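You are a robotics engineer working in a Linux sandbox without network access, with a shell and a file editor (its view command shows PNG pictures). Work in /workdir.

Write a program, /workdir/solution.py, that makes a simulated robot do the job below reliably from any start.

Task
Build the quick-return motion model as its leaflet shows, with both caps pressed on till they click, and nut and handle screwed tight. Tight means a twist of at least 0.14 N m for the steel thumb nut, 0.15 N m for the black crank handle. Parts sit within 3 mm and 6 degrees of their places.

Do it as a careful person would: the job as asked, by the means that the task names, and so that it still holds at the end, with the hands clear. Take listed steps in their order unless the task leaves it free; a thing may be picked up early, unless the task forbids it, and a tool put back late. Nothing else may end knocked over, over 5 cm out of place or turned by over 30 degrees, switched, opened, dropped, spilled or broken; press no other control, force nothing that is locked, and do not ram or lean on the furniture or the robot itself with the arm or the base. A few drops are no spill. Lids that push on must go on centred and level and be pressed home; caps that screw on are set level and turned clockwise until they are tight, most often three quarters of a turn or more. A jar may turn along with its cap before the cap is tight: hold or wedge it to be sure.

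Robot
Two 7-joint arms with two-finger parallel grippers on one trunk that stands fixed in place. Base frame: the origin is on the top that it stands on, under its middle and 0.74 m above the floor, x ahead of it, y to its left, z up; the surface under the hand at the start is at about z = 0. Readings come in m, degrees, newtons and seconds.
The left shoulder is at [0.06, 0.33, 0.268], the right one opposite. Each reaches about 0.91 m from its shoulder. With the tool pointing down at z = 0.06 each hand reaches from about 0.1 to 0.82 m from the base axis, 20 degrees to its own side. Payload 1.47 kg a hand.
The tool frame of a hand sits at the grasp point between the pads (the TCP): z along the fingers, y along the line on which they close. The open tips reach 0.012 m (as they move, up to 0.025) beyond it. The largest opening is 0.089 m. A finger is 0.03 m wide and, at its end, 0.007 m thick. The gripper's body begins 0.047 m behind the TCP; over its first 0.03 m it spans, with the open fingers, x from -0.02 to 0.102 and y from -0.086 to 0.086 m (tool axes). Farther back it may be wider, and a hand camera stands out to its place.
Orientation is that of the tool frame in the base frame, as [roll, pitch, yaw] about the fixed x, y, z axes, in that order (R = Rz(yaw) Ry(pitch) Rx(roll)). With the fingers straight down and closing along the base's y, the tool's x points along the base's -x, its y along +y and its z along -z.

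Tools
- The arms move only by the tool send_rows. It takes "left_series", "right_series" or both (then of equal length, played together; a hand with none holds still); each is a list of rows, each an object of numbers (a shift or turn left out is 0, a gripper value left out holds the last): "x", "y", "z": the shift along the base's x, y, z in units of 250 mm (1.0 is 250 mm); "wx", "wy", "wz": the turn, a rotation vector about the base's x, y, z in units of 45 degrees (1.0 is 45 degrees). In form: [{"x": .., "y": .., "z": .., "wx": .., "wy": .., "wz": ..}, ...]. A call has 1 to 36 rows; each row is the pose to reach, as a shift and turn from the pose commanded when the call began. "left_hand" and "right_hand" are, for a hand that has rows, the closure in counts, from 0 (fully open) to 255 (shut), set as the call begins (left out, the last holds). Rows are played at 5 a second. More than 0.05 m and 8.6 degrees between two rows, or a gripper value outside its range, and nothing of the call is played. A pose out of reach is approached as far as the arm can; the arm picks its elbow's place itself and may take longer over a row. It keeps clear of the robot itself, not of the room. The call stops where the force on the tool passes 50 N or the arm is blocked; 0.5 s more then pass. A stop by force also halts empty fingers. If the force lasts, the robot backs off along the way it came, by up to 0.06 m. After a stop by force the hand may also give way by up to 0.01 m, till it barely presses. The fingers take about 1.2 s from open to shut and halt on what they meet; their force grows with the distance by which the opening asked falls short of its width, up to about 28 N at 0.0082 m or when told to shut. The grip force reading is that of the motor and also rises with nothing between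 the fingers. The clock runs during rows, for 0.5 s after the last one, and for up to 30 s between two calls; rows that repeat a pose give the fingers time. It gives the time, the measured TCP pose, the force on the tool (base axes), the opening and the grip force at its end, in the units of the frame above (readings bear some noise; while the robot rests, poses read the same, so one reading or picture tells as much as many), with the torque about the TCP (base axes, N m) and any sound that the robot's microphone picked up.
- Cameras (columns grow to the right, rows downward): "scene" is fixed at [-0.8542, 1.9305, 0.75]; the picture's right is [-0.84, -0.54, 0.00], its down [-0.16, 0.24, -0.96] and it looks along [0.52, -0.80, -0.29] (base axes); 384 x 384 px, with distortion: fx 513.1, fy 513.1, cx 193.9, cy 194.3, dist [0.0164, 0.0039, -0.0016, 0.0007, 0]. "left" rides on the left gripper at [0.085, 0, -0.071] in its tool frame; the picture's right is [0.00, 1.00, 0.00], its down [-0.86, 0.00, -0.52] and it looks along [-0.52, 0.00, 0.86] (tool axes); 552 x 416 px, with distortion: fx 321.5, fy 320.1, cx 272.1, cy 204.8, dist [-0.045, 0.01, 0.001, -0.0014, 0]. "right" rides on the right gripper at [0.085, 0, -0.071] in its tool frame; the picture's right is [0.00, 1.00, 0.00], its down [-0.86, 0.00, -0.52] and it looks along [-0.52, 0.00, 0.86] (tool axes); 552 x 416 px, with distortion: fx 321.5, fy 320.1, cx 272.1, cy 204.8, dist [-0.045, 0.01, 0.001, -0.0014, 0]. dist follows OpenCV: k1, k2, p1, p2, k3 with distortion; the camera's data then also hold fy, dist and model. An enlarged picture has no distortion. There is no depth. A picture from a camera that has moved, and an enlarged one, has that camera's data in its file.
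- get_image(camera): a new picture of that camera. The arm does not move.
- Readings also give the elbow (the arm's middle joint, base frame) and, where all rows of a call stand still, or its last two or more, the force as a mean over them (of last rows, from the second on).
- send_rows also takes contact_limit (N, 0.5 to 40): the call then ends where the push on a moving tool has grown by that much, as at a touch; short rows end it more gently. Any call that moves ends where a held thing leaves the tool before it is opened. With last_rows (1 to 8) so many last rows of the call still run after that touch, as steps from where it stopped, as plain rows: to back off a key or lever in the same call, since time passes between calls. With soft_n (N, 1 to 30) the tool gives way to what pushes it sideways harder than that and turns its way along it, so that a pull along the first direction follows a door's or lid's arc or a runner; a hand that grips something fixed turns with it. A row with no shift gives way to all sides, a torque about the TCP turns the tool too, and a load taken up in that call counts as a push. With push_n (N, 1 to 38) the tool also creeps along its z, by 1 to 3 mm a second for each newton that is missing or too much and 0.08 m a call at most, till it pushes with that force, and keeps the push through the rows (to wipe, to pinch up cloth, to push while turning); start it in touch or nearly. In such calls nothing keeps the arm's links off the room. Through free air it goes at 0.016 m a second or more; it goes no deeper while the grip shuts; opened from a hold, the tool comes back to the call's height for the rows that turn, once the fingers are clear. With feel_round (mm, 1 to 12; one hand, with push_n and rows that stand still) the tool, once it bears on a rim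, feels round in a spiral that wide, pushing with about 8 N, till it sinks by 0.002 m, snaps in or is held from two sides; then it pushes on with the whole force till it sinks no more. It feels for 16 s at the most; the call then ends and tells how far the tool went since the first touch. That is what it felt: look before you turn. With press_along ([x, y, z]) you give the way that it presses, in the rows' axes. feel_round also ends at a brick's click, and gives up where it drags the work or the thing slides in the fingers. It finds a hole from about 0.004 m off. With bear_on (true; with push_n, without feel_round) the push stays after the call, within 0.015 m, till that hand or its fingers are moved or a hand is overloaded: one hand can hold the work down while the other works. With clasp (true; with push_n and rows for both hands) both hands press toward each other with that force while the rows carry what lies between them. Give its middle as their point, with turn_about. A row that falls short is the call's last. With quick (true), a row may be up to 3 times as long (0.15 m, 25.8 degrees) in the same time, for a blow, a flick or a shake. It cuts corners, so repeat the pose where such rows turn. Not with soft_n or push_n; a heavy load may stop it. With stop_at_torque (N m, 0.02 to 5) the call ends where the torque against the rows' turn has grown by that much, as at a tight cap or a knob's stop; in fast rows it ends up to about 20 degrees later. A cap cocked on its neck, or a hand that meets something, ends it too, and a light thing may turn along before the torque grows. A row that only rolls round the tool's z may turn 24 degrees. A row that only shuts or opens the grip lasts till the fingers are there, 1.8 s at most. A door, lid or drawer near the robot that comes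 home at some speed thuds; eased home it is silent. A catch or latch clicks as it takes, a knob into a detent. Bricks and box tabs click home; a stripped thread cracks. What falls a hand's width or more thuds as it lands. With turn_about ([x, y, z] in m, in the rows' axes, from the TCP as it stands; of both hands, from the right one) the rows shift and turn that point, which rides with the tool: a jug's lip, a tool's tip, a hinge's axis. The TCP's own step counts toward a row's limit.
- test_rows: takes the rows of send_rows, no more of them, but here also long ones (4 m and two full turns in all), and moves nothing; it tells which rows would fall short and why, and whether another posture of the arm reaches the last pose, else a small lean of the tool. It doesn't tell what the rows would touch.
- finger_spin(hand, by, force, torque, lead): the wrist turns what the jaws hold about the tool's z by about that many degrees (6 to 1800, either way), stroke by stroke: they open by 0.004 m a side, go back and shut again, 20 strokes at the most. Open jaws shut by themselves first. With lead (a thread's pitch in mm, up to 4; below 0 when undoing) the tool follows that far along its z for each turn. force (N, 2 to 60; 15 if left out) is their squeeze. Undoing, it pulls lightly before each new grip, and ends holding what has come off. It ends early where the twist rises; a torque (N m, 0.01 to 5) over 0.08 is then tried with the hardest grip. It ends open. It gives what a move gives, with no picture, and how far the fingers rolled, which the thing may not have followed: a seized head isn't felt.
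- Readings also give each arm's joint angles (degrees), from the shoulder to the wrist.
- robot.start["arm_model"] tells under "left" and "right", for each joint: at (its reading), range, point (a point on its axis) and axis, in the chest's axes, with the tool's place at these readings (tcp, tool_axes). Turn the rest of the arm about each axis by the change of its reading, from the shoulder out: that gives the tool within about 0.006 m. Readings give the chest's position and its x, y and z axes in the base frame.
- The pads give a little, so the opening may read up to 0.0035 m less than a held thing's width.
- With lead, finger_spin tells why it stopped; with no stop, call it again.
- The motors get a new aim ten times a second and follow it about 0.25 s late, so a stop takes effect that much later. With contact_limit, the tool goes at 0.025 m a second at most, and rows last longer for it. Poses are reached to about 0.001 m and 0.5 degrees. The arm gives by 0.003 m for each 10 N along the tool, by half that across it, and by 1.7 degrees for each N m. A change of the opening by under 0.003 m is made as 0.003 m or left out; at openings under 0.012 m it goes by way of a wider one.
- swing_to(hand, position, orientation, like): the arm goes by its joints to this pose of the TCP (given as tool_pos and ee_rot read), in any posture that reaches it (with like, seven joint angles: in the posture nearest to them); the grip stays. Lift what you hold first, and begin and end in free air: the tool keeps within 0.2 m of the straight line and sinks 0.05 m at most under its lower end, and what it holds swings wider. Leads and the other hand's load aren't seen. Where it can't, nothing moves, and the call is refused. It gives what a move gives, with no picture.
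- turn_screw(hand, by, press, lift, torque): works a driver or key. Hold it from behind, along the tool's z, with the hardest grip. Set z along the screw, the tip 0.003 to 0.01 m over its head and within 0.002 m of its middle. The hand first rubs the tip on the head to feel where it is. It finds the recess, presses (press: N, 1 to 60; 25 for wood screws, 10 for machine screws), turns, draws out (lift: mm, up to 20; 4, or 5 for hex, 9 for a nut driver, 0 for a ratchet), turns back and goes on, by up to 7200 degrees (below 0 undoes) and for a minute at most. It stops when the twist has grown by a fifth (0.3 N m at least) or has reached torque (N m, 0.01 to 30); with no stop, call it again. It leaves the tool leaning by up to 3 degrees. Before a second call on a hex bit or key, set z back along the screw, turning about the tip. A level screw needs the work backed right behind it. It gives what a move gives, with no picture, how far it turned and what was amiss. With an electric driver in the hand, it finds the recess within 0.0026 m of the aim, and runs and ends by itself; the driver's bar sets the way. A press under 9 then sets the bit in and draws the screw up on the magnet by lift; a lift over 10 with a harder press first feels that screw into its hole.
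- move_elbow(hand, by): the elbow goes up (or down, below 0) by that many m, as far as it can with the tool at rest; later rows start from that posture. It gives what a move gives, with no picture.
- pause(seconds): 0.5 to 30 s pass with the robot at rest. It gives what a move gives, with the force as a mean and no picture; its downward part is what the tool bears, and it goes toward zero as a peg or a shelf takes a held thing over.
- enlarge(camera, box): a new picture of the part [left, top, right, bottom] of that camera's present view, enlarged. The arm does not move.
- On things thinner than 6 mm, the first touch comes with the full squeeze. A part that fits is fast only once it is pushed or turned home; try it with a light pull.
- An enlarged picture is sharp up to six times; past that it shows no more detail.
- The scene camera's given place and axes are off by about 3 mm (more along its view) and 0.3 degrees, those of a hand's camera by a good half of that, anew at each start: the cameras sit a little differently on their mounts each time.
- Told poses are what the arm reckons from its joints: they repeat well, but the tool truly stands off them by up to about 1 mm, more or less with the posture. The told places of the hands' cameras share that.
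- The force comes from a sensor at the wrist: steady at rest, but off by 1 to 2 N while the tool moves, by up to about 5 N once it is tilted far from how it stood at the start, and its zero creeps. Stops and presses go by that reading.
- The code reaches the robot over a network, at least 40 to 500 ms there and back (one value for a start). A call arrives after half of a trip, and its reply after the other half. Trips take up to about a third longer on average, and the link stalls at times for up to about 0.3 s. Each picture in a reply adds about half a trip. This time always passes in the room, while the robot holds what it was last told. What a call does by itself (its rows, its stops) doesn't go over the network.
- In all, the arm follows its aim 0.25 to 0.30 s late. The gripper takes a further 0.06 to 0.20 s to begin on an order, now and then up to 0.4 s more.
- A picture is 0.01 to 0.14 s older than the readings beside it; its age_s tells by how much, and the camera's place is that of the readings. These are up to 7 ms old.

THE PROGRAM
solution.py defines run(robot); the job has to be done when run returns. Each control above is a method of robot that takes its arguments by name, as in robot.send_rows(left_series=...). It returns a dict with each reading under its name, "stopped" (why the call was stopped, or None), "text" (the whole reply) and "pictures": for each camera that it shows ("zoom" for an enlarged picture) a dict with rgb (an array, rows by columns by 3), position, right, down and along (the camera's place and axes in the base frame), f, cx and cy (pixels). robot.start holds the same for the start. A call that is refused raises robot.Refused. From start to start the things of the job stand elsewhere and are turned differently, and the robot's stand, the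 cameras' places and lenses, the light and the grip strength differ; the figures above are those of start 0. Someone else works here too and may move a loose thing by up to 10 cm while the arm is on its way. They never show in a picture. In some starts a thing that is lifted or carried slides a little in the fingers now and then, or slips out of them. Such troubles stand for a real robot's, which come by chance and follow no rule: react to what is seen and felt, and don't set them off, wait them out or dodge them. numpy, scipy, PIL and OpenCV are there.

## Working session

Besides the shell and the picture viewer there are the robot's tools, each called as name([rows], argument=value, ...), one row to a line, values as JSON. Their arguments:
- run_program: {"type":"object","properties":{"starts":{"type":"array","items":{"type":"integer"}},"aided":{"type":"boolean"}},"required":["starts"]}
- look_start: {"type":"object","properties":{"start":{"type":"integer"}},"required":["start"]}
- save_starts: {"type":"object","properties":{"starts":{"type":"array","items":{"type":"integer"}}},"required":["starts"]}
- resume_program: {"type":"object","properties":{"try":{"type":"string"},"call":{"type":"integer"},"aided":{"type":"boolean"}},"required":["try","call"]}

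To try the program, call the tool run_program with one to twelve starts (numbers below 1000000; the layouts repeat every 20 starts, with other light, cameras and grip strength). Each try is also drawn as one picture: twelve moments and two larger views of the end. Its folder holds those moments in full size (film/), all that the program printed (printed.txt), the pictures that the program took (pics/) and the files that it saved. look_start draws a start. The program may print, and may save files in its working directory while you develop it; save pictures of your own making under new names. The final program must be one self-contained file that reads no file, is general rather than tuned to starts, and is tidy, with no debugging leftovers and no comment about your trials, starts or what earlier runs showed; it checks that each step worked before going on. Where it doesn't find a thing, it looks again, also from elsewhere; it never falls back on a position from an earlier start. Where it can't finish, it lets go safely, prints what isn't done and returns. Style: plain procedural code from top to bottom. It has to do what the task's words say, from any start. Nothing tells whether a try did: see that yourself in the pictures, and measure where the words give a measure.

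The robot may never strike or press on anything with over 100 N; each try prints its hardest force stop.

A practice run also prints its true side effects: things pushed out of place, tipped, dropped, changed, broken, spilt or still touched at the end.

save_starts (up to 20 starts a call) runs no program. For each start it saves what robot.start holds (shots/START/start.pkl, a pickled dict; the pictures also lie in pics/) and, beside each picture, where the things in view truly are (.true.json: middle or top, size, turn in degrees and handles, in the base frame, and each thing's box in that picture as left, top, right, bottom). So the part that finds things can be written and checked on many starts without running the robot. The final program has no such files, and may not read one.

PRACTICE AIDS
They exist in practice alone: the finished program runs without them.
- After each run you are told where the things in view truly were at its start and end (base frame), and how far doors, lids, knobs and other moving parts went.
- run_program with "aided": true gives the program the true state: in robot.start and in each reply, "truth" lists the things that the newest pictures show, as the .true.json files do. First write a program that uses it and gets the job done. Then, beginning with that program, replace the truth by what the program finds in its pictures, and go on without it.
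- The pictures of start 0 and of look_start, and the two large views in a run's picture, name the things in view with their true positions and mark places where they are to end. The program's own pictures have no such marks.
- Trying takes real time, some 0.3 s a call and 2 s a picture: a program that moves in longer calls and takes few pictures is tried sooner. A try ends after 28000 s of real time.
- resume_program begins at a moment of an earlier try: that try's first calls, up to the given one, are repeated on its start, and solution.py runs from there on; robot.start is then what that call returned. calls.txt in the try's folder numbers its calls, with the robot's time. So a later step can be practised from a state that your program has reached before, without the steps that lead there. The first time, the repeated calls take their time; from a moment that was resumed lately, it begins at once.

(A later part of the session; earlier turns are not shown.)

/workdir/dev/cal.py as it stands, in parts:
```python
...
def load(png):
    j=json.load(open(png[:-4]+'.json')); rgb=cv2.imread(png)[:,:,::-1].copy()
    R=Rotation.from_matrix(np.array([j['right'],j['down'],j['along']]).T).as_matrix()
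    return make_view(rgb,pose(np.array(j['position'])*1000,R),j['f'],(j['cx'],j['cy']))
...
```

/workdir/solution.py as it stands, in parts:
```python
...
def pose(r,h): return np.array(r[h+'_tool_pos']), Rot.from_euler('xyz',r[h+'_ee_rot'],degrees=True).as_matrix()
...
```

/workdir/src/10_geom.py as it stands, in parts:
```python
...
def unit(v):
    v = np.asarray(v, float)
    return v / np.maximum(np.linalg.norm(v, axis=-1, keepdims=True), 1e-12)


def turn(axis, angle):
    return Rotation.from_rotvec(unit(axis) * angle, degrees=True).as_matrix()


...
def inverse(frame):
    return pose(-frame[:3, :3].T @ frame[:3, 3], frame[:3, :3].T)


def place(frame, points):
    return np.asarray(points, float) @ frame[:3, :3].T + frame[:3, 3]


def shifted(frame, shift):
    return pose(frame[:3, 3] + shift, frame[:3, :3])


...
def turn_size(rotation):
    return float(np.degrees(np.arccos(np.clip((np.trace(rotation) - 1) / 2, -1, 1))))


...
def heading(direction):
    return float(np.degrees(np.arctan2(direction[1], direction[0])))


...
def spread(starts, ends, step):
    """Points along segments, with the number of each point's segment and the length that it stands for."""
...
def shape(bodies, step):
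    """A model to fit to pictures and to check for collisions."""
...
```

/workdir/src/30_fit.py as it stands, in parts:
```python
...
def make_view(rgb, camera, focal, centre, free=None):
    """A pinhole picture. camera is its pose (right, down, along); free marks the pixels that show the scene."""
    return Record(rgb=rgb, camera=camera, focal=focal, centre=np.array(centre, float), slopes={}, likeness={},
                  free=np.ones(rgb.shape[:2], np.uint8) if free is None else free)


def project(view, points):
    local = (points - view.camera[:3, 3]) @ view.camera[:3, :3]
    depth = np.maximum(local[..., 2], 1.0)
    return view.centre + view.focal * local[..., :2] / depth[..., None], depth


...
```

View /workdir/v/a.png

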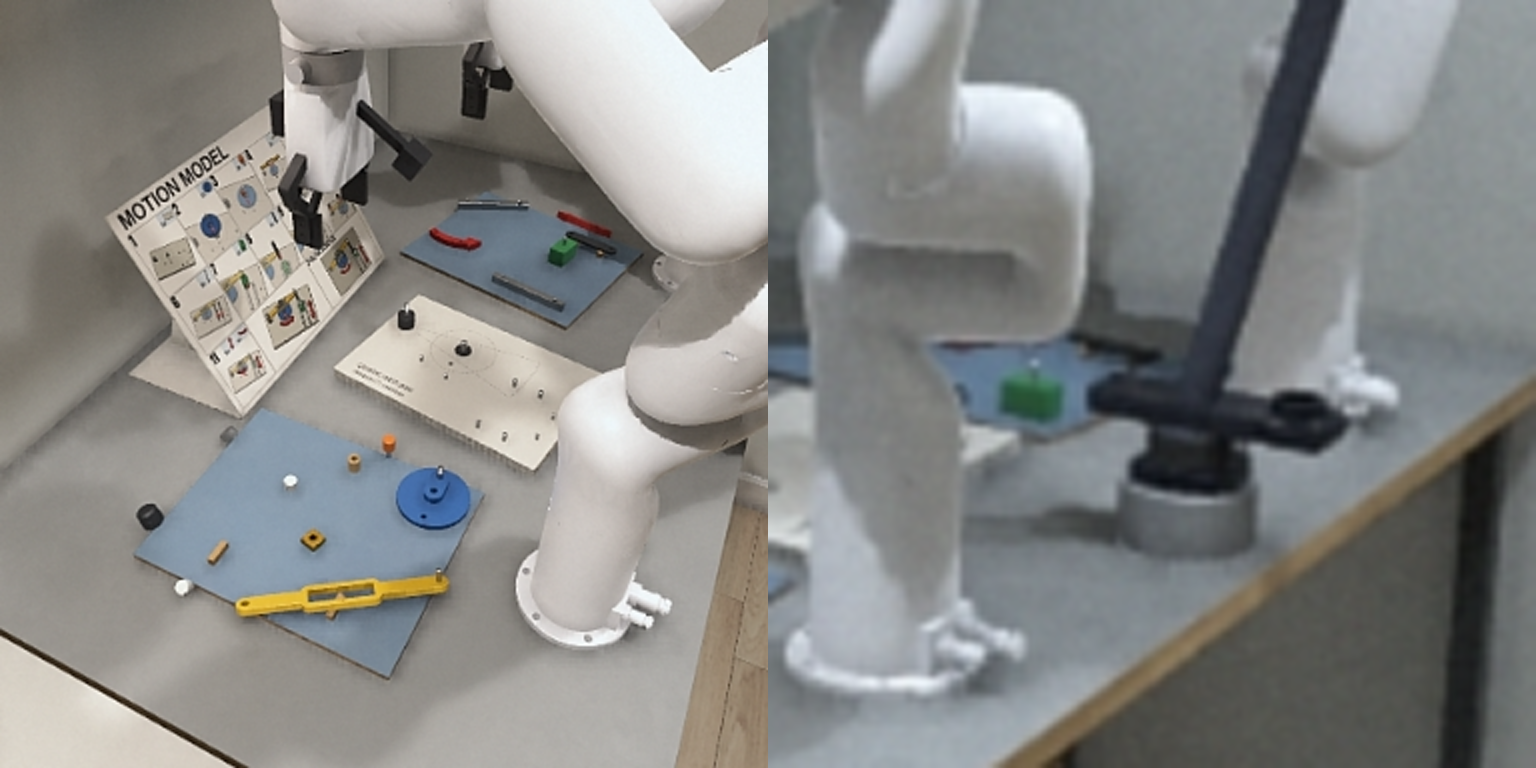

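View /workdir/v/b.png

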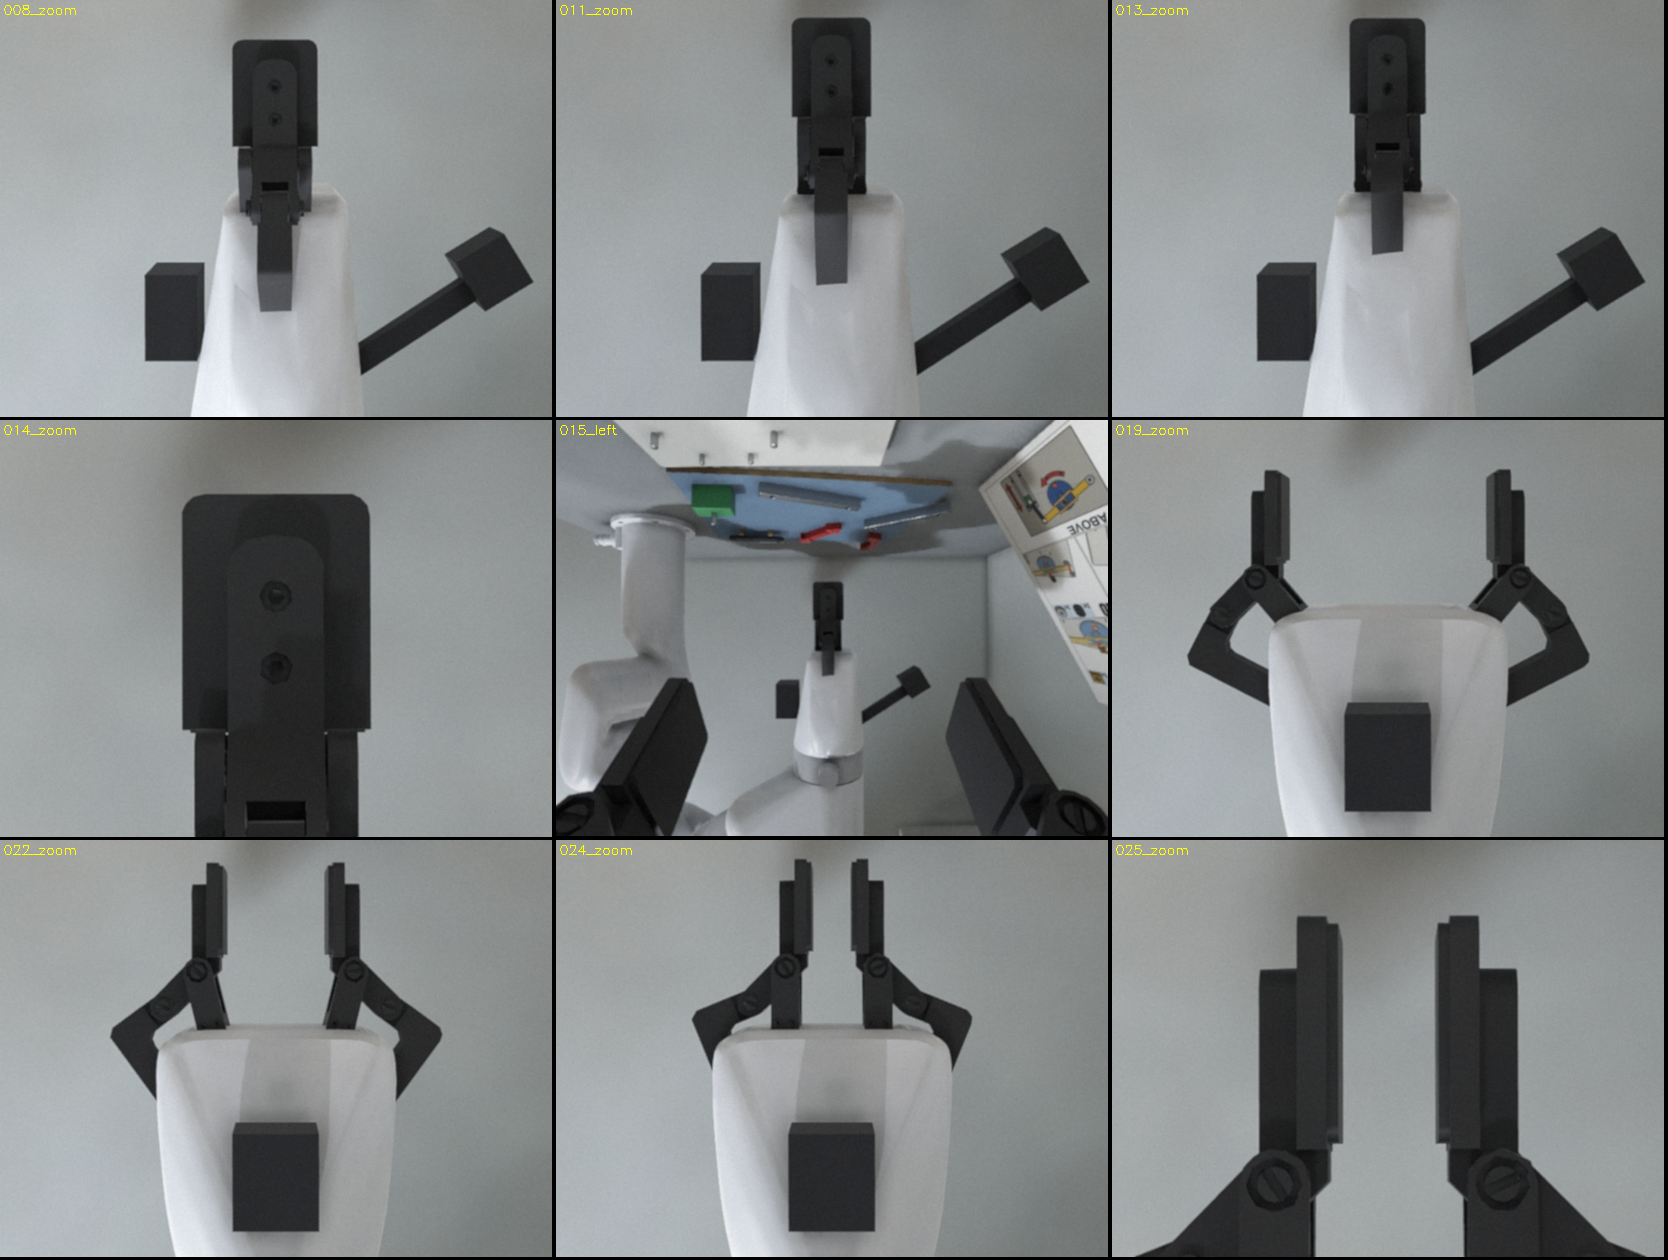

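```bash
cd /workdir
cat > dev/build.sh <<'EOF'
#!/bin/bash
cd /workdir; cat src/*.py "$@" > solution.py; python3 -m py_compile solution.py && wc -l solution.py
EOF
chmod +x dev/build.sh
cat > src/40_arm.py <<'EOF'


# ---------------------------------------------------------------- the arms and the room

OPEN = 88.9
LENS = np.array([85.0, 0.0, -71.0])
SIGHT = unit([-0.517, 0.0, 0.856])


def pointing_down(yaw, lean=0.0):
    """Tool axes with the camera on the side given by yaw; a positive lean turns the camera's view downward."""
    return turn(Z, yaw) @ turn(Y, -lean) @ np.diag([1.0, -1.0, -1.0])


def finger_tip(width):
    """How far the finger tips reach beyond the tool point at this opening."""
    return np.sqrt(55.0 ** 2 - (width / 2 - 9) ** 2) - 29.5


def hand_boxes(width):
    """The hand as boxes (low corner, high corner) in the tool's frame; the first two are the pads."""
    tip, gap = finger_tip(width), width / 2
    finger = [[(-16, gap, tip - 40), (16, gap + 7, tip)],
              [(-8, gap + 7, tip - 42), (8, gap + 14, tip - 9)],
              [(-14, min(gap, 14), -47), (14, gap + 22, tip - 39)],
              [(-7, 30, -88), (7, 62 + 0.3 * width, tip - 52)]]
    boxes = [np.sort(np.array(box, float) * (1, side, 1), axis=0) for box in finger for side in (1, -1)]
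    return np.array(boxes + [[(-25, -52, -80), (25, 52, -46)], [(-38, -52, -175), (38, 52, -80)],
                             [(-56, -17, -119), (-28, 17, -81)], [(76, -13, -99), (112, 13, -63)],
                             [(30, -6, -124), (80, 6, -86)]])


def box_corners(boxes):
    return np.stack([boxes[..., i, :][..., range(3), range(3)] for i in map(list, itertools.product((0, 1), repeat=3))],
                    axis=-2)


def box_gaps(boxes, points):
    """The distance from each point to the nearest box; negative inside one."""
    beyond = np.maximum(boxes[:, None, 0] - points, points - boxes[:, None, 1])
    return (np.linalg.norm(np.maximum(beyond, 0), axis=2) + np.minimum(beyond.max(2), 0)).min(0)


def new_hand(name, start):
    chain, chest = start["arm_model"][name], np.array(start["chest position"]) * 1000
    return Record(name=name, zero=np.array(chain["at"]), limits=np.array(chain["range"]), axes=unit(chain["axis"]),
                  points=np.array(chain["point"]) * 1000 + chest, outward=1 if name == "left" else -1,
                  home=pose(np.array(chain["tcp"]) * 1000 + chest,
                            Rotation.from_matrix(np.transpose(chain["tool_axes"])).as_matrix()),
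                  lens_fault=np.eye(4), load=None)


def take_readings(cell, reply):
    for hand in cell.hands:
        hand.tool = pose(np.array(reply[hand.name + "_tool_pos"]) * 1000,
                         Rotation.from_euler("xyz", reply[hand.name + "_ee_rot"], degrees=True).as_matrix())
        hand.joints = np.array(reply[hand.name + "_joint angles"])
        hand.width = reply[hand.name + "_gripper_width"] * 1000
        hand.force = np.array(reply[hand.name + "_contact_force"])
        hand.moment = np.array(reply[hand.name + "_moment"])
    return reply


def arm_chain(hand, joints):
    """The tool's pose, and a point on and the direction of each joint's axis."""
    frame, points, axes = np.eye(4), [], []
    rotations = Rotation.from_rotvec(hand.axes * (joints - hand.zero)[:, None], degrees=True).as_matrix()
    for axis, point, rotation in zip(hand.axes, hand.points, rotations):
        points.append(place(frame, point))
        axes.append(frame[:3, :3] @ axis)
        frame = frame @ pose(point - rotation @ point, rotation)
    return frame @ hand.home, np.array(points), np.array(axes)


def posture(hand, goal, twist=0.0, near=None):
    """Joint angles that reach the goal with the upper arm twisted as given, well within their limits, or None."""
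    if near is None:
        wrist = place(goal, (0, 0, -247)) - hand.points[0]
        swing = heading(wrist) - twist / 2
        near = np.array([swing, 0, twist, 80, 0, 80, heading(wrist) - heading(goal[:3, 0] - goal[:3, 2] * goal[2, 0])])
    joints, moving = np.array(near, float), [0, 1, 3, 4, 5, 6]
    for _ in range(40):
        tool, points, axes = arm_chain(hand, joints)
        miss = np.r_[goal[:3, 3] - tool[:3, 3], 300 * Rotation.from_matrix(goal[:3, :3] @ tool[:3, :3].T).as_rotvec()]
        if np.linalg.norm(miss) < 0.3:
            joints = (joints + 180) % 360 - 180
            room = np.minimum(joints - hand.limits[:, 0], hand.limits[:, 1] - joints)
            return joints if room.min() > 5 and room[3] > 8 else None
        effect = np.vstack([np.cross(axes, tool[:3, 3] - points).T, 300 * axes.T])[:, moving]
        step = np.degrees(np.linalg.solve(effect.T @ effect + 60 * np.eye(6), effect.T @ miss))
        joints[moving] += step / max(1, np.abs(step).max() / 25)
    return None


def arm_balls(hand, joints):
    """Centres and radii of balls that fill the arm from the shoulder to the gripper, and the tool's pose."""
    tool, points, _ = arm_chain(hand, joints)
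    spine = np.array([points[1], points[2], points[3], points[4], points[6], place(tool, (0, 0, -110))])
    centres, index, _ = spread(spine[:-1], spine[1:], 40)
    return centres, np.array([85.0, 80.0, 80.0, 60.0, 52.0])[index], tool


def hand_points(hand, tool, width):
    """Corners of the hand and points of what it holds."""
    points = box_corners(hand_boxes(width)).reshape(-1, 3)
    if hand.load is not None:
        points = np.vstack([points, place(hand.in_hand, hand.load.model.edge[::25])])
    return place(tool, points)


def room_gap(cell, hand, joints, width):
    """How far the arm stays from the walls, the shelf, the mast, the leaflet and the other arm."""
    centres, radii, tool = arm_balls(hand, joints)
    extras = hand_points(hand, tool, width)
    points, sizes = np.vstack([centres, extras]), np.r_[radii, np.zeros(len(extras))]
    fixtures = np.array([[(735, -2e3, -9), (2e3, 2e3, 2e3)], [(-2e3, -2e3, -9), (2e3, cell.wall, 2e3)],
                         [(490, -2e3, 640), (2e3, 2e3, 2e3)], [(-110, -50, -9), (55, 50, 85)],
                         [(-110, -30, 85), (75, 30, 130)], [(-220, -25, 130), (10, 25, 900)]])
    gaps = np.minimum(box_gaps(fixtures, points), box_gaps(cell.leaflet_box, place(inverse(cell.leaflet), points)))
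    other = cell.hands[hand is cell.hands[0]]
    other_centres, other_radii, other_tool = arm_balls(other, other.joints)
    feet = np.array([h.points[0] * (1, 1, 0) + (0, 0, z) for h in cell.hands for z in range(20, 280, 40)])
    beyond = np.linalg.norm(points[:, None] - np.vstack([other_centres, place(other_tool, [(0, 0, -30), LENS])]), axis=2)
    own = np.linalg.norm(points[len(centres) - 4:, None] - feet, axis=2).min(1) - 52 - sizes[len(centres) - 4:]
    gaps = np.minimum(gaps, (beyond - np.r_[other_radii, 70, 35]).min(1))
    return min((gaps - sizes).min(), own.min(), (centres[:, 2] - radii).min())


def rows_along(poses, origin):
    """Poses as rows of send_rows: shifts and turns from the origin."""
    rows = []
    for frame in poses:
        shift = (frame[:3, 3] - origin[:3, 3]) / 250
        rotation = Rotation.from_matrix(frame[:3, :3] @ origin[:3, :3].T).as_rotvec(degrees=True) / 45
        rows.append(dict(zip(("x", "y", "z", "wx", "wy", "wz"), map(float, np.r_[shift, rotation]))))
    return rows


def between(first, last, share):
    rotation = Rotation.from_matrix(last[:3, :3] @ first[:3, :3].T).as_rotvec()
    return pose(first[:3, 3] + share * (last[:3, 3] - first[:3, 3]),
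                Rotation.from_rotvec(share * rotation).as_matrix() @ first[:3, :3])


def move(cell, hand, goal, step=30.0, width=None, rest=0, **options):
    """Moves the tool in a straight line, step mm a row; the fingers go to the width as it starts."""
    origin = hand.tool
    count = max(np.linalg.norm(goal[:3, 3] - origin[:3, 3]) / step, turn_size(goal[:3, :3] @ origin[:3, :3].T) / 7)
    count = int(np.clip(np.ceil(count), 1, 36 - rest))
    rows = rows_along([between(origin, goal, (i + 1) / count) for i in range(count)] + [goal] * rest, origin)
    if width is not None:
        options[hand.name + "_hand"] = int(np.clip(round(255 * (1 - width / OPEN)), 0, 255))
    return take_readings(cell, cell.robot.send_rows(**{hand.name + "_series": rows}, **options))


def set_fingers(cell, hand, width):
    return move(cell, hand, hand.tool, width=width)


def swing(cell, hand, goal, joints):
    angles = Rotation.from_matrix(goal[:3, :3]).as_euler("xyz", degrees=True)
    return take_readings(cell, cell.robot.swing_to(hand=hand.name, position=(goal[:3, 3] / 1000).tolist(),
                                                   orientation=angles.tolist(), like=joints.tolist()))
EOF
cat > dev/lib.py <<'EOF'
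import glob,pickle,json,sys,time
for f in sorted(glob.glob('/workdir/src/*.py')): exec(compile(open(f).read(),f,'exec'))
def start_of(s): return pickle.load(open(f'/workdir/shots/{s}/start.pkl','rb'))
def truth_of(s):
    seen={}
    for c in ['scene','left','right']:
        for t in json.load(open(f'/workdir/shots/{s%20}/pics/000_{c}.true.json'))['things']: seen[(t['name'],tuple(t['centre']))]=t
    return list(seen.values())
EOF
cat > /tmp/t.py <<'EOF'
exec(open('/workdir/dev/lib.py').read())
np.set_printoptions(precision=1,suppress=True,linewidth=200)
st=start_of(0); cell=Record(hands=[new_hand(n,st) for n in ('left','right')],wall=-600,leaflet=pose((530,60,0),turn(Y,27)),leaflet_box=np.array([[(0,-210,0),(150,210,297)]],float))
take_readings(cell,st); h=cell.hands[1]
print(arm_chain(h,h.joints)[0]-h.tool)
t=time.time()
for y in (-600,-330,-100,100):
  for yaw,lean in ((0,31),(0,0),(90,0),(180,0),(170,0),(-90,0)):
    R=pointing_down(yaw,lean); g=pose(np.array([380,y,420.])-R@LENS,R); q=posture(h,g)
    print(y,yaw,lean,(R@SIGHT).round(2),q,None if q is None else room_gap(cell,h,q,88).round())
print(time.time()-t)
EOF
python3 /tmp/t.py
```

```text
[[ 0.  -0.   0.   0.4]
 [-0.  -0.   0.   0.1]
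 [-0.   0.   0.   0.1]
 [ 0.   0.   0.   0. ]]
-600 0 31 [-0.  0. -1.] [-56.1 -31.8   0.  139.7  30.4  57.5 -69.4] -88.0
-600 0 0 [-0.5  0.  -0.9] [-49.  -23.2   0.  119.7  -0.   83.4 -49. ] -88.0
-600 90 0 [-0.  -0.5 -0.9] [ -48.     0.     0.    97.1   -0.    82.9 -138. ] -141.0
-600 180 0 [ 0.5 -0.  -0.9] [-33.7   1.8   0.   95.   -0.   83.2 146.3] -88.0
-600 170 0 [ 0.5 -0.1 -0.9] [-35.2   3.2   0.   93.3  -0.   83.5 154.8] -103.0
-600 -90 0 [-0.   0.5 -0.9] [-30.1 -20.9   0.  117.9  -0.   83.   59.9] -27.0
-330 0 31 [-0.  0. -1.] [ -0.1 -68.6   0.  160.9   0.   56.8  -0.1] 135.0
-330 0 0 [-0.5  0.  -0.9] [ -0.1 -47.4   0.  135.2   0.   92.2  -0.1] 182.0
-330 90 0 [-0.  -0.5 -0.9] [ -14.9  -28.4    0.   123.8   -0.    84.6 -104.9] 114.0
-330 180 0 [ 0.5 -0.  -0.9] None None
-330 170 0 [ 0.5 -0.1 -0.9] None None
-330 -90 0 [-0.   0.5 -0.9] [ 14.8 -28.4   0.  123.8  -0.   84.6 104.8] 114.0
-100 0 31 [-0.  0. -1.] [ 51.6 -39.2   0.  145.  -28.7  57.3  63.8] 50.0
-100 0 0 [-0.5  0.  -0.9] [ 44.3 -28.9   0.  124.1  -0.   84.7  44.3] 93.0
-100 90 0 [-0.  -0.5 -0.9] [ 24.4 -24.5   0.  120.8  -0.   83.7 -65.6] 112.0
-100 180 0 [ 0.5 -0.  -0.9] [  29.6   -2.4    0.    99.8   -0.    82.6 -150.4] 37.0
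-100 170 0 [ 0.5 -0.1 -0.9] [  28.1   -4.     0.   101.6   -0.    82.4 -141.9] 40.0
-100 -90 0 [-0.   0.5 -0.9] [ 44.5  -5.7   0.  103.4  -0.   82.3 134.5] 104.0
100 0 31 [-0.  0. -1.] [ 67.5  -3.4   0.  113.1 -32.8  61.6  81.2] 36.0
100 0 0 [-0.5  0.  -0.9] [61.3  2.4  0.  94.3 -0.  83.3 61.3] 45.0
100 90 0 [-0.  -0.5 -0.9] [ 47.1  -1.5   0.   98.7  -0.   82.7 -42.9] 90.0
100 180 0 [ 0.5 -0.  -0.9] [  46.7   25.7    0.    62.8   -0.    91.5 -133.3] 23.0
100 170 0 [ 0.5 -0.1 -0.9] [  45.8   22.5    0.    67.6   -0.    89.9 -124.2] 24.0
100 -90 0 [-0.   0.5 -0.9] [ 58.1  30.5   0.   55.4  -0.   94.1 148.1] -8.0
0.03397679328918457
```

```bash
cd /workdir && cat > src/50_look.py <<'EOF'


# ---------------------------------------------------------------- taking pictures

PICTURE = np.array([552.0, 416.0])


def camera_of(hand, tool):
    """The pose of the hand's camera when the tool has the given pose."""
    return tool @ hand.lens_fault @ pose(LENS, np.c_[Y, np.cross(SIGHT, Y), SIGHT])


def blank_out(view, points, grow):
    """Marks the outline of a convex thing as not showing the scene."""
    pixels, depth = project(view, points)
    if (depth > 5).all():
        hull = cv2.convexHull(np.clip(pixels, -2e4, 2e4).astype(np.int32))
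        cv2.fillConvexPoly(view.free, hull, 0)
        cv2.polylines(view.free, [hull], True, 0, int(2 * grow * view.focal / np.median(depth)) + 1)


def blank_out_robot(cell, hand, view, fingers):
    ring = np.c_[arc((0, 0), 1, 0, 330, 12), np.zeros(12)]
    view.free[:3], view.free[-3:], view.free[:, :3], view.free[:, -3:] = 0, 0, 0, 0
    for box in hand_boxes(hand.width)[:8 if fingers else 0]:
        blank_out(view, place(hand.tool, box_corners(box)), 1.5)
    for arm in cell.hands:
        foot = arm.points[0] * (1, 1, 0)
        blank_out(view, np.vstack([foot + 64 * ring, foot + 64 * ring + 10 * Z, foot + 55 * ring + 270 * Z]), 1)
        if arm is not hand:
            for box in hand_boxes(arm.width):
                blank_out(view, place(arm.tool, box_corners(box)), 4)
    blank_out(view, box_corners(np.array([(-110, -52, 0), (70, 52, 130)], float)), 1)


def enlargement(cell, hand, low, high):
    reply = take_readings(cell, cell.robot.enlarge(camera=hand.name, box=[*map(float, low), *map(float, high)]))
    picture = reply["pictures"]["zoom"]
    told = pose(np.array(picture["position"]) * 1000,
                Rotation.from_matrix(np.c_[picture["right"], picture["down"], picture["along"]]).as_matrix())
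    return make_view(picture["rgb"], hand.tool @ hand.lens_fault @ inverse(hand.tool) @ told, picture["f"],
                     (picture["cx"], picture["cy"]))


def frame_points(cell, hand, points, margin):
    """The corners of the part of the hand camera's picture that holds the points, with a margin in mm."""
    pixels, depth = project(make_view(np.zeros((1, 1)), camera_of(hand, hand.tool), hand.focal, hand.centre), points)
    rim = margin * hand.focal / depth[:, None]
    return np.clip((pixels - rim).min(0), 0, PICTURE - 20), np.clip((pixels + rim).max(0), 20, PICTURE)


def close_view(cell, hand, points, margin, fingers=True):
    """An enlarged picture of the points."""
    low, high = frame_points(cell, hand, points, margin)
    size = PICTURE * max(((high - low) / PICTURE).max(), 1 / 6)
    low = np.clip((low + high - size) / 2, 0, PICTURE - size)
    view = enlargement(cell, hand, low, low + size)
    blank_out_robot(cell, hand, view, fingers)
    return view


def wide_view(cell, hand, points, zoom):
    """Enlarged pictures that cover the points, joined into one with their exposures matched."""
    low, high = frame_points(cell, hand, points, 0)
    size, lap = PICTURE / zoom, 8
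    counts = np.maximum(np.ceil((high - low - lap) / (size - lap) - 0.1), 1).astype(int)
    span = np.minimum(counts * (size - lap) + lap, PICTURE)
    low = np.clip((low + high - span) / 2, 0, PICTURE - span)
    spots = [np.linspace(first, first + reach, n) for first, reach, n in zip(low, span - size, counts)]
    tiles = [enlargement(cell, hand, corner, corner + size) for corner in np.array(list(itertools.product(*spots)))]
    first, extent = tiles[0], np.round(tiles[0].centre - tiles[-1].centre).astype(int) + tiles[0].rgb.shape[1::-1]
    total, weight = np.zeros((*extent[::-1], 3), np.float32), np.zeros(extent[::-1], np.float32)
    for tile in tiles:
        ratio = first.focal / tile.focal
        shift = np.c_[ratio * np.eye(2), first.centre - ratio * tile.centre]
        fade = cv2.distanceTransform(np.pad(np.ones(tile.rgb.shape[:2], np.uint8), 1), cv2.DIST_L1, 3)[1:-1, 1:-1]
        rgb = cv2.warpAffine(tile.rgb.astype(np.float32), shift, extent.tolist(), flags=cv2.INTER_CUBIC,
                             borderMode=cv2.BORDER_REPLICATE)
        fade = cv2.warpAffine(np.minimum(fade, 20), shift, extent.tolist())
        both = (fade > 2) & (weight > 2)
        if both.any():
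            rgb *= np.median(total[both][:, 1] / weight[both] / (rgb[both][:, 1] + 0.5))
        total += rgb * fade[..., None]
        weight += fade
    rgb = total / np.maximum(weight, 1e-3)[..., None]
    view = make_view(rgb * 128 / np.median(rgb[..., 1]), first.camera, first.focal, first.centre)
    blank_out_robot(cell, hand, view, True)
    return view
EOF
python3 - <<'EOF'
import re
s=open('/workdir/src/40_arm.py').read()
s=s.replace('''                  lens_fault=np.eye(4), load=None)''','''                  focal=start["pictures"][name]["f"],
                  centre=(start["pictures"][name]["cx"], start["pictures"][name]["cy"]), lens_fault=np.eye(4), load=None)''')
open('/workdir/src/40_arm.py','w').write(s)
EOF
cat > dev/t_common.py <<'EOF'

import pickle,json,time
np.set_printoptions(precision=1,suppress=True,linewidth=200)
def which(robot):
    for s in range(20):
        st=pickle.load(open(f'/workdir/shots/{s}/start.pkl','rb'))
        if np.abs(np.array(st['left_tool_pos'])-robot.start['left_tool_pos']).max()<0.002: return s
def truth_of(s):
    seen={}
    for c in ['scene','left','right']:
        for t in json.load(open(f'/workdir/shots/{s%20}/pics/000_{c}.true.json'))['things']: seen[(t['name'],tuple(t['centre']))]=t
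    return list(seen.values())
def dump(name,x): pickle.dump(x,open(name,'wb'))
EOF
cat > dev/t_survey.py <<'EOF'

def run(robot):
    s=which(robot); by=[t for t in truth_of(s) if t['name']=='motion board'][0]['centre'][1]*1000
    cell=Record(robot=robot,hands=[new_hand(n,robot.start) for n in ('left','right')],wall=by-600,leaflet=pose((520,0,0),turn(Y,27)),leaflet_box=np.array([[(0,-500,0),(150,500,297)]],float))
    take_readings(cell,robot.start); L,Rr=cell.hands; out=dict(layout=s,views=[],fingers=[],truth=[]); t0=time.time()
    def goto(h,y):
        R=pointing_down(0,31); g=pose(np.array([380,y,420.])-R@LENS,R); q=posture(h,g)
        gap=[room_gap(cell,h,h.joints+(q-h.joints)*k,88) for k in np.linspace(0,1,20)]
        if gap[-1]<0: return False
        r=swing(cell,h,g,q); print(h.name,y,round(min(gap)),round(gap[0]),r['stopped'],r['time'],end=' | '); return True
    def shot(h,y):
        v=wide_view(cell,h,np.array([(150,y-200,0),(590,y+200,0)],float),3)
        out['views'].append(dict(rgb=v.rgb.astype(np.float16),camera=v.camera,focal=v.focal,centre=v.centre,free=v.free,hand=h.name,tool=h.tool,y=y))
    for h in (Rr,L):
        goto(h,330*h.outward); shot(h,330*h.outward)
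        v=enlargement(cell,h,(0,0),PICTURE); out['fingers'].append((v.rgb,v.camera,v.focal,v.centre,h.tool,h.width,h.name))
    goto(Rr,-110); shot(Rr,-110)
    if by<-60 and goto(Rr,-530): shot(Rr,-530)
    else: goto(Rr,-330)
    goto(L,110); shot(L,110)
    if by>-60: goto(L,550); shot(L,550)
    print(time.time()-t0)
    if s==0:
        for box in ([100,100,200,200],[100,100,300,150],[100,100,150,300],[100,100,140,130]):
            t=time.time(); p=robot.enlarge(camera='left',box=box)['pictures']['zoom']; print(box,p['rgb'].shape,p['f'],p['cx'],p['cy'],time.time()-t)
    dump('survey.pkl',out)
EOF
dev/build.sh dev/t_common.py dev/t_survey.py
```

```text
623 solution.py
```

run_program(starts=[20,32])

```text
start 20: the program crashed; ended at 0 s after 0 calls; force stops 0; side effects: none; picture: runs/009_start20/film.png
truly, at the start (base frame, m): motion board middle [0.297, 0.051, 0.028], turned -91.0 degrees; blue crank wheel middle [0.306, 0.329, 0.027], turned -14.0 degrees; orange timing pin middle [0.239, 0.41, 0.026], turned 116.0 degrees; yellow slotted arm middle [0.41, 0.437, 0.025], turned 11.0 degrees; brass slide block middle [0.298, 0.51, 0.01], turned 171.0 degrees; guide rail middle [0.331, -0.186, 0.015], turned -112.0 degrees; guide rail middle [0.459, -0.256, 0.015], turned 125.0 degrees; green ram middle [0.216, -0.174, 0.03], turned -95.0 degrees; black link middle [0.227, -0.348, 0.021], turned -7.0 degrees; curved red arrow middle [0.427, -0.394, 0.014], turned 91.0 degrees; double red arrow middle [0.334, -0.34, 0.014], turned -43.0 degrees; white push cap middle [0.422, 0.23, 0.008], turned -5.0 degrees; white push cap middle [0.319, 0.569, 0.007], turned -173.0 degrees; steel thumb nut middle [0.454, 0.275, 0.015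], turned 52.0 degrees; black crank handle middle [0.434, 0.329, 0.019], turned -110.0 degrees; parts board middle [0.34, 0.372, 0.014], turned -91.0 degrees
truly, at the end (base frame, m): motion board middle [0.297, 0.051, 0.028], turned -91.0 degrees; blue crank wheel middle [0.306, 0.329, 0.027], turned -14.0 degrees; orange timing pin middle [0.239, 0.41, 0.026], turned 116.0 degrees; yellow slotted arm middle [0.41, 0.437, 0.025], turned 11.0 degrees; brass slide block middle [0.298, 0.51, 0.01], turned 171.0 degrees; guide rail middle [0.331, -0.186, 0.015], turned -112.0 degrees; guide rail middle [0.459, -0.256, 0.015], turned 125.0 degrees; green ram middle [0.216, -0.174, 0.03], turned -95.0 degrees; black link middle [0.227, -0.348, 0.021], turned -7.0 degrees; curved red arrow middle [0.427, -0.394, 0.014], turned 91.0 degrees; double red arrow middle [0.334, -0.34, 0.014], turned -43.0 degrees; white push cap middle [0.422, 0.23, 0.008], turned -5.0 degrees; white push cap middle [0.319, 0.569, 0.007], turned -173.0 degrees; steel thumb nut middle [0.454, 0.275, 0.015], turned 52.0 degrees; black crank handle middle [0.434, 0.329, 0.019], turned -110.0 degrees; parts board middle [0.34, 0.372, 0.014], turned -91.0 degrees
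Traceback (most recent call last):
  File "solution.py", line 600, in run
    s=which(robot); by=[t for t in truth_of(s) if t['name']=='motion board'][0]['centre'][1]*1000
                                   ~~~~~~~~^^^
  File "solution.py", line 595, in truth_of
    for t in json.load(open(f'/workdir/shots/{s%20}/pics/000_{c}.true.json'))['things']: seen[(t['name'],tuple(t['centre']))]=t
                                              ~^~~
TypeError: unsupported operand type(s) for %: 'NoneType' and 'int'

start 32: the program crashed; ended at 0 s after 0 calls; force stops 0; side effects: none; picture: runs/009_start32/film.png
truly, at the start (base frame, m): motion board middle [0.321, 0.157, 0.028], turned -90.0 degrees; blue crank wheel middle [0.187, 0.447, 0.027], turned -133.0 degrees; orange timing pin middle [0.257, 0.535, 0.026], turned 159.0 degrees; yellow slotted arm middle [0.219, 0.587, 0.025], turned 176.0 degrees; brass slide block middle [0.482, 0.467, 0.013], turned 153.0 degrees; guide rail middle [0.192, -0.172, 0.015], turned -2.0 degrees; guide rail middle [0.338, -0.325, 0.013], turned -114.0 degrees; green ram middle [0.393, -0.237, 0.03], turned -50.0 degrees; black link middle [0.263, -0.265, 0.021], turned 3.0 degrees; curved red arrow middle [0.287, -0.178, 0.014], turned -54.0 degrees; double red arrow middle [0.238, -0.073, 0.014], turned 94.0 degrees; white push cap middle [0.467, 0.58, 0.015], turned -134.0 degrees; white push cap middle [0.443, 0.436, 0.015], turned -25.0 degrees; steel thumb nut middle [0.403, 0.568, 0.015], turned 125.0 degrees; black crank handle middle [0.372, 0.475, 0.019], turned 164.0 degrees; motion model leaflet middle [0.629, 0.204, 0.133], turned -90.0 degrees
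truly, at the end (base frame, m): motion board middle [0.321, 0.157, 0.028], turned -90.0 degrees; blue crank wheel middle [0.187, 0.447, 0.027], turned -133.0 degrees; orange timing pin middle [0.257, 0.535, 0.026], turned 159.0 degrees; yellow slotted arm middle [0.219, 0.587, 0.025], turned 176.0 degrees; brass slide block middle [0.482, 0.467, 0.013], turned 153.0 degrees; guide rail middle [0.192, -0.172, 0.015], turned -2.0 degrees; guide rail middle [0.338, -0.325, 0.013], turned -114.0 degrees; green ram middle [0.393, -0.237, 0.03], turned -50.0 degrees; black link middle [0.263, -0.265, 0.021], turned 3.0 degrees; curved red arrow middle [0.287, -0.178, 0.014], turned -54.0 degrees; double red arrow middle [0.238, -0.073, 0.014], turned 94.0 degrees; white push cap middle [0.467, 0.58, 0.015], turned -134.0 degrees; white push cap middle [0.443, 0.436, 0.015], turned -25.0 degrees; steel thumb nut middle [0.403, 0.568, 0.015], turned 125.0 degrees; black crank handle middle [0.372, 0.475, 0.019], turned 164.0 degrees; motion model leaflet middle [0.629, 0.204, 0.133], turned -90.0 degrees
Traceback (most recent call last):
  File "solution.py", line 600, in run
    s=which(robot); by=[t for t in truth_of(s) if t['name']=='motion board'][0]['centre'][1]*1000
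                                   ~~~~~~~~^^^
  File "solution.py", line 595, in truth_of
    for t in json.load(open(f'/workdir/shots/{s%20}/pics/000_{c}.true.json'))['things']: seen[(t['name'],tuple(t['centre']))]=t
                                              ~^~~
TypeError: unsupported operand type(s) for %: 'NoneType' and 'int'
```

```bash
cd /workdir && python3 - <<'EOF'
s=open('/workdir/dev/t_common.py').read()
a=s.index('def which'); b=s.index('def truth_of')
s=s[:a]+'''def which(robot):
    ts=robot.start['truth']; ts=ts['things'] if isinstance(ts,dict) else ts
    return max(range(20),key=lambda s:sum(any(t['name']==u['name'] and np.abs(np.subtract(t['centre'],u['centre'])).max()<0.002 for u in truth_of(s)) for t in ts))
'''+s[b:]
open('/workdir/dev/t_common.py','w').write(s)
EOF
dev/build.sh dev/t_common.py dev/t_survey.py
```

```text
622 solution.py
```

run_program(starts=[20,32], aided=true)

```text
start 20: the program crashed; ended at 5 s after 2 calls; force stops 0; side effects: none; picture: runs/010_start20/film.png
truly, at the start (base frame, m): motion board middle [0.297, 0.051, 0.028], turned -91.0 degrees; blue crank wheel middle [0.306, 0.329, 0.027], turned -14.0 degrees; orange timing pin middle [0.239, 0.41, 0.026], turned 116.0 degrees; yellow slotted arm middle [0.41, 0.437, 0.025], turned 11.0 degrees; brass slide block middle [0.298, 0.51, 0.01], turned 171.0 degrees; guide rail middle [0.331, -0.186, 0.015], turned -112.0 degrees; guide rail middle [0.459, -0.256, 0.015], turned 125.0 degrees; green ram middle [0.216, -0.174, 0.03], turned -95.0 degrees; black link middle [0.227, -0.348, 0.021], turned -7.0 degrees; curved red arrow middle [0.427, -0.394, 0.014], turned 91.0 degrees; double red arrow middle [0.334, -0.34, 0.014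], turned -43.0 degrees; white push cap middle [0.422, 0.23, 0.008], turned -5.0 degrees; white push cap middle [0.319, 0.569, 0.007], turned -173.0 degrees; steel thumb nut middle [0.454, 0.275, 0.015], turned 52.0 degrees; black crank handle middle [0.434, 0.329, 0.019], turned -110.0 degrees; parts board middle [0.34, 0.372, 0.014], turned -91.0 degrees
truly, at the end (base frame, m): motion board middle [0.297, 0.051, 0.028], turned -91.0 degrees; blue crank wheel middle [0.306, 0.329, 0.027], turned -14.0 degrees; orange timing pin middle [0.239, 0.41, 0.026], turned 116.0 degrees; yellow slotted arm middle [0.41, 0.437, 0.025], turned 11.0 degrees; brass slide block middle [0.298, 0.51, 0.01], turned 171.0 degrees; guide rail middle [0.331, -0.186, 0.015], turned -112.0 degrees; guide rail middle [0.459, -0.256, 0.015], turned 125.0 degrees; green ram middle [0.216, -0.174, 0.03], turned -95.0 degrees; black link middle [0.227, -0.348, 0.021], turned -7.0 degrees; curved red arrow middle [0.427, -0.394, 0.014], turned 91.0 degrees; double red arrow middle [0.334, -0.34, 0.014], turned -43.0 degrees; white push cap middle [0.422, 0.23, 0.008], turned -5.0 degrees; white push cap middle [0.319, 0.569, 0.007], turned -173.0 degrees; steel thumb nut middle [0.454, 0.275, 0.015], turned 52.0 degrees; black crank handle middle [0.434, 0.329, 0.019], turned -110.0 degrees; parts board middle [0.34, 0.372, 0.014], turned -91.0 degrees
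right -330 55 97 None 4.0 | Traceback (most recent call last):
  File "<frozen runpy>", line 203, in _run_module_as_main
  File "<frozen runpy>", line 88, in _run_code
  File "solution.py", line 611, in run
    goto(h,330*h.outward); shot(h,330*h.outward)
                           ~~~~^^^^^^^^^^^^^^^^^
  File "solution.py", line 608, in shot
    v=wide_view(cell,h,np.array([(150,y-200,0),(590,y+200,0)],float),3)
  File "solution.py", line 566, in wide_view
    tiles = [enlargement(cell, hand, corner, corner + size) for corner in np.array(list(itertools.product(*spots)))]
             ~~~~~~~~~~~^^^^^^^^^^^^^^^^^^^^^^^^^^^^^^^^^^^
  File "solution.py", line 533, in enlargement
    reply = take_readings(cell, cell.robot.enlarge(camera=hand.name, box=[*map(float, low), *map(float, high)]))
  File "solution.py", line 388, in take_readings
    hand.tool = pose(np.array(reply[hand.name + "_tool_pos"]) * 1000,
                              ~~~~~^^^^^^^^^^^^^^^^^^^^^^^^^
KeyError: 'left_tool_pos'

start 32: the program crashed; ended at 4 s after 2 calls; force stops 0; side effects: none; picture: runs/010_start32/film.png
truly, at the start (base frame, m): motion board middle [0.321, 0.157, 0.028], turned -90.0 degrees; blue crank wheel middle [0.187, 0.447, 0.027], turned -133.0 degrees; orange timing pin middle [0.257, 0.535, 0.026], turned 159.0 degrees; yellow slotted arm middle [0.219, 0.587, 0.025], turned 176.0 degrees; brass slide block middle [0.482, 0.467, 0.013], turned 153.0 degrees; guide rail middle [0.192, -0.172, 0.015], turned -2.0 degrees; guide rail middle [0.338, -0.325, 0.013], turned -114.0 degrees; green ram middle [0.393, -0.237, 0.03], turned -50.0 degrees; black link middle [0.263, -0.265, 0.021], turned 3.0 degrees; curved red arrow middle [0.287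, -0.178, 0.014], turned -54.0 degrees; double red arrow middle [0.238, -0.073, 0.014], turned 94.0 degrees; white push cap middle [0.467, 0.58, 0.015], turned -134.0 degrees; white push cap middle [0.443, 0.436, 0.015], turned -25.0 degrees; steel thumb nut middle [0.403, 0.568, 0.015], turned 125.0 degrees; black crank handle middle [0.372, 0.475, 0.019], turned 164.0 degrees; motion model leaflet middle [0.629, 0.204, 0.133], turned -90.0 degrees
truly, at the end (base frame, m): motion board middle [0.321, 0.157, 0.028], turned -90.0 degrees; blue crank wheel middle [0.187, 0.447, 0.027], turned -133.0 degrees; orange timing pin middle [0.257, 0.535, 0.026], turned 159.0 degrees; yellow slotted arm middle [0.219, 0.587, 0.025], turned 176.0 degrees; brass slide block middle [0.482, 0.467, 0.013], turned 153.0 degrees; guide rail middle [0.192, -0.172, 0.015], turned -2.0 degrees; guide rail middle [0.338, -0.325, 0.013], turned -114.0 degrees; green ram middle [0.393, -0.237, 0.03], turned -50.0 degrees; black link middle [0.263, -0.265, 0.021], turned 3.0 degrees; curved red arrow middle [0.287, -0.178, 0.014], turned -54.0 degrees; double red arrow middle [0.238, -0.073, 0.014], turned 94.0 degrees; white push cap middle [0.467, 0.58, 0.015], turned -134.0 degrees; white push cap middle [0.443, 0.436, 0.015], turned -25.0 degrees; steel thumb nut middle [0.403, 0.568, 0.015], turned 125.0 degrees; black crank handle middle [0.372, 0.475, 0.019], turned 164.0 degrees; parts board middle [0.333, 0.522, 0.014], turned -91.0 degrees
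right -330 -13 31 None 3.6 | Traceback (most recent call last):
  File "<frozen runpy>", line 203, in _run_module_as_main
  File "<frozen runpy>", line 88, in _run_code
  File "solution.py", line 611, in run
    goto(h,330*h.outward); shot(h,330*h.outward)
                           ~~~~^^^^^^^^^^^^^^^^^
  File "solution.py", line 608, in shot
    v=wide_view(cell,h,np.array([(150,y-200,0),(590,y+200,0)],float),3)
  File "solution.py", line 566, in wide_view
    tiles = [enlargement(cell, hand, corner, corner + size) for corner in np.array(list(itertools.product(*spots)))]
             ~~~~~~~~~~~^^^^^^^^^^^^^^^^^^^^^^^^^^^^^^^^^^^
  File "solution.py", line 533, in enlargement
    reply = take_readings(cell, cell.robot.enlarge(camera=hand.name, box=[*map(float, low), *map(float, high)]))
  File "solution.py", line 388, in take_readings
    hand.tool = pose(np.array(reply[hand.name + "_tool_pos"]) * 1000,
                              ~~~~~^^^^^^^^^^^^^^^^^^^^^^^^^
KeyError: 'left_tool_pos'
```

```bash
cd /workdir && python3 - <<'EOF'
s=open('/workdir/src/50_look.py').read()
s=s.replace('''    reply = take_readings(cell, cell.robot.enlarge(camera=hand.name, box=[*map(float, low), *map(float, high)]))
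    picture = reply["pictures"]["zoom"]
''','''    picture = cell.robot.enlarge(camera=hand.name, box=[*map(float, low), *map(float, high)])["pictures"]["zoom"]
''')
open('/workdir/src/50_look.py','w').write(s)
s=open('/workdir/dev/t_survey.py').read()
s=s.replace("        out['views'].append(","        print((inverse(h.tool)@v.camera)[:3,3])\n        out['views'].append(")
open('/workdir/dev/t_survey.py','w').write(s)
EOF
dev/build.sh dev/t_common.py dev/t_survey.py
```

```text
622 solution.py
```

run_program(starts=[20], aided=true)

```text
start 20: the program ran to its end; ended at 35 s after 41 calls; force stops 0; side effects: none; picture: runs/011_start20/film.png
truly, at the start (base frame, m): motion board middle [0.297, 0.051, 0.028], turned -91.0 degrees; blue crank wheel middle [0.306, 0.329, 0.027], turned -14.0 degrees; orange timing pin middle [0.239, 0.41, 0.026], turned 116.0 degrees; yellow slotted arm middle [0.41, 0.437, 0.025], turned 11.0 degrees; brass slide block middle [0.298, 0.51, 0.01], turned 171.0 degrees; guide rail middle [0.331, -0.186, 0.015], turned -112.0 degrees; guide rail middle [0.459, -0.256, 0.015], turned 125.0 degrees; green ram middle [0.216, -0.174, 0.03], turned -95.0 degrees; black link middle [0.227, -0.348, 0.021], turned -7.0 degrees; curved red arrow middle [0.427, -0.394, 0.014], turned 91.0 degrees; double red arrow middle [0.334, -0.34, 0.014], turned -43.0 degrees; white push cap middle [0.422, 0.23, 0.008], turned -5.0 degrees; white push cap middle [0.319, 0.569, 0.007], turned -173.0 degrees; steel thumb nut middle [0.454, 0.275, 0.015], turned 52.0 degrees; black crank handle middle [0.434, 0.329, 0.019], turned -110.0 degrees; parts board middle [0.34, 0.372, 0.014], turned -91.0 degrees
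truly, at the end (base frame, m): motion board middle [0.297, 0.051, 0.028], turned -91.0 degrees; blue crank wheel middle [0.306, 0.329, 0.027], turned -14.0 degrees; orange timing pin middle [0.239, 0.41, 0.026], turned 116.0 degrees; yellow slotted arm middle [0.41, 0.437, 0.025], turned 11.0 degrees; brass slide block middle [0.298, 0.51, 0.01], turned 171.0 degrees; guide rail middle [0.331, -0.186, 0.015], turned -112.0 degrees; guide rail middle [0.459, -0.256, 0.015], turned 125.0 degrees; green ram middle [0.216, -0.174, 0.03], turned -95.0 degrees; black link middle [0.227, -0.348, 0.021], turned -7.0 degrees; curved red arrow middle [0.427, -0.394, 0.014], turned 91.0 degrees; double red arrow middle [0.334, -0.34, 0.014], turned -43.0 degrees; white push cap middle [0.422, 0.23, 0.008], turned -5.0 degrees; white push cap middle [0.319, 0.569, 0.007], turned -173.0 degrees; steel thumb nut middle [0.454, 0.275, 0.015], turned 52.0 degrees; black crank handle middle [0.434, 0.329, 0.019], turned -110.0 degrees; parts board middle [0.321, -0.281, 0.009], turned -97.0 degrees
right -330 55 97 None 4.0 | [ 85.2  -0.8 -70.4]
left 330 132 132 None 12.1 | [ 85.3  -1.  -70.2]
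[ 85.1  -0.5 -70.2]
right -330 130 130 None 20.3 | left 110 135 135 None 22.6 | [ 85.2  -1.6 -70.2]
left 550 82 152 None 29.5 | [ 85.2  -0.8 -70.2]
28.3184015750885
[100, 100, 200, 200] (417, 552, 3) 1311.7 779.6 436.8 0.7409341335296631
[100, 100, 300, 150] (417, 552, 3) 875.1 475.4 429.3 0.5496668815612793
[100, 100, 150, 300] (417, 552, 3) 657.8 580.1 219.0 0.5465488433837891
[100, 100, 140, 130] (417, 552, 3) 4273.9 2322.4 1424.8 0.5264098644256592
```

```bash
cd /workdir && cat > dev/t_acc.py <<'EOF'

def run(robot):
    np.set_printoptions(precision=2,suppress=True,linewidth=200)
    cell=Record(robot=robot,hands=[new_hand(n,robot.start) for n in ('left','right')])
    take_readings(cell,robot.start); h,Rr=cell.hands
    def rep(tag,g,pic=True):
        e=h.tool[:3,3]-g[:3,3]; a=Rotation.from_matrix(h.tool[:3,:3]@g[:3,:3].T).as_rotvec(degrees=True); m=''
        if pic:
            v=enlargement(cell,h,(100,100),(200,175)); m=(inverse(h.tool)@v.camera); m=(m[:3,3],Rotation.from_matrix((inverse(camera_of(h,h.tool))@v.camera)[:3,:3]).as_rotvec(degrees=True))
        print(tag,e,a,h.force,*m)
    for p,yaw in (((350,300,200),0),((350,300,150),120),((450,150,120),-100),((250,150,120),60)):
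        g=pose(p,pointing_down(yaw)); q=posture(h,g); swing(cell,h,g,q); rep('swing',g)
        take_readings(cell,robot.pause(seconds=1)); rep('pause',g)
        move(cell,h,g); rep('fix',g,False)
        move(cell,h,g); rep('fix',g,False)
        if yaw in (0,-100):
          for d in ((.3,0,0),(0,.3,0),(0,0,-.3),(-1,0,0),(0,0,-30),(20,10,0)):
            g=shifted(g,d); move(cell,h,g); rep(d,g,False)
          take_readings(cell,robot.pause(seconds=1)); rep('pause',g)
    print(move(cell,h,g)['text'])
EOF
dev/build.sh dev/t_common.py dev/t_acc.py
```

```text
615 solution.py
```

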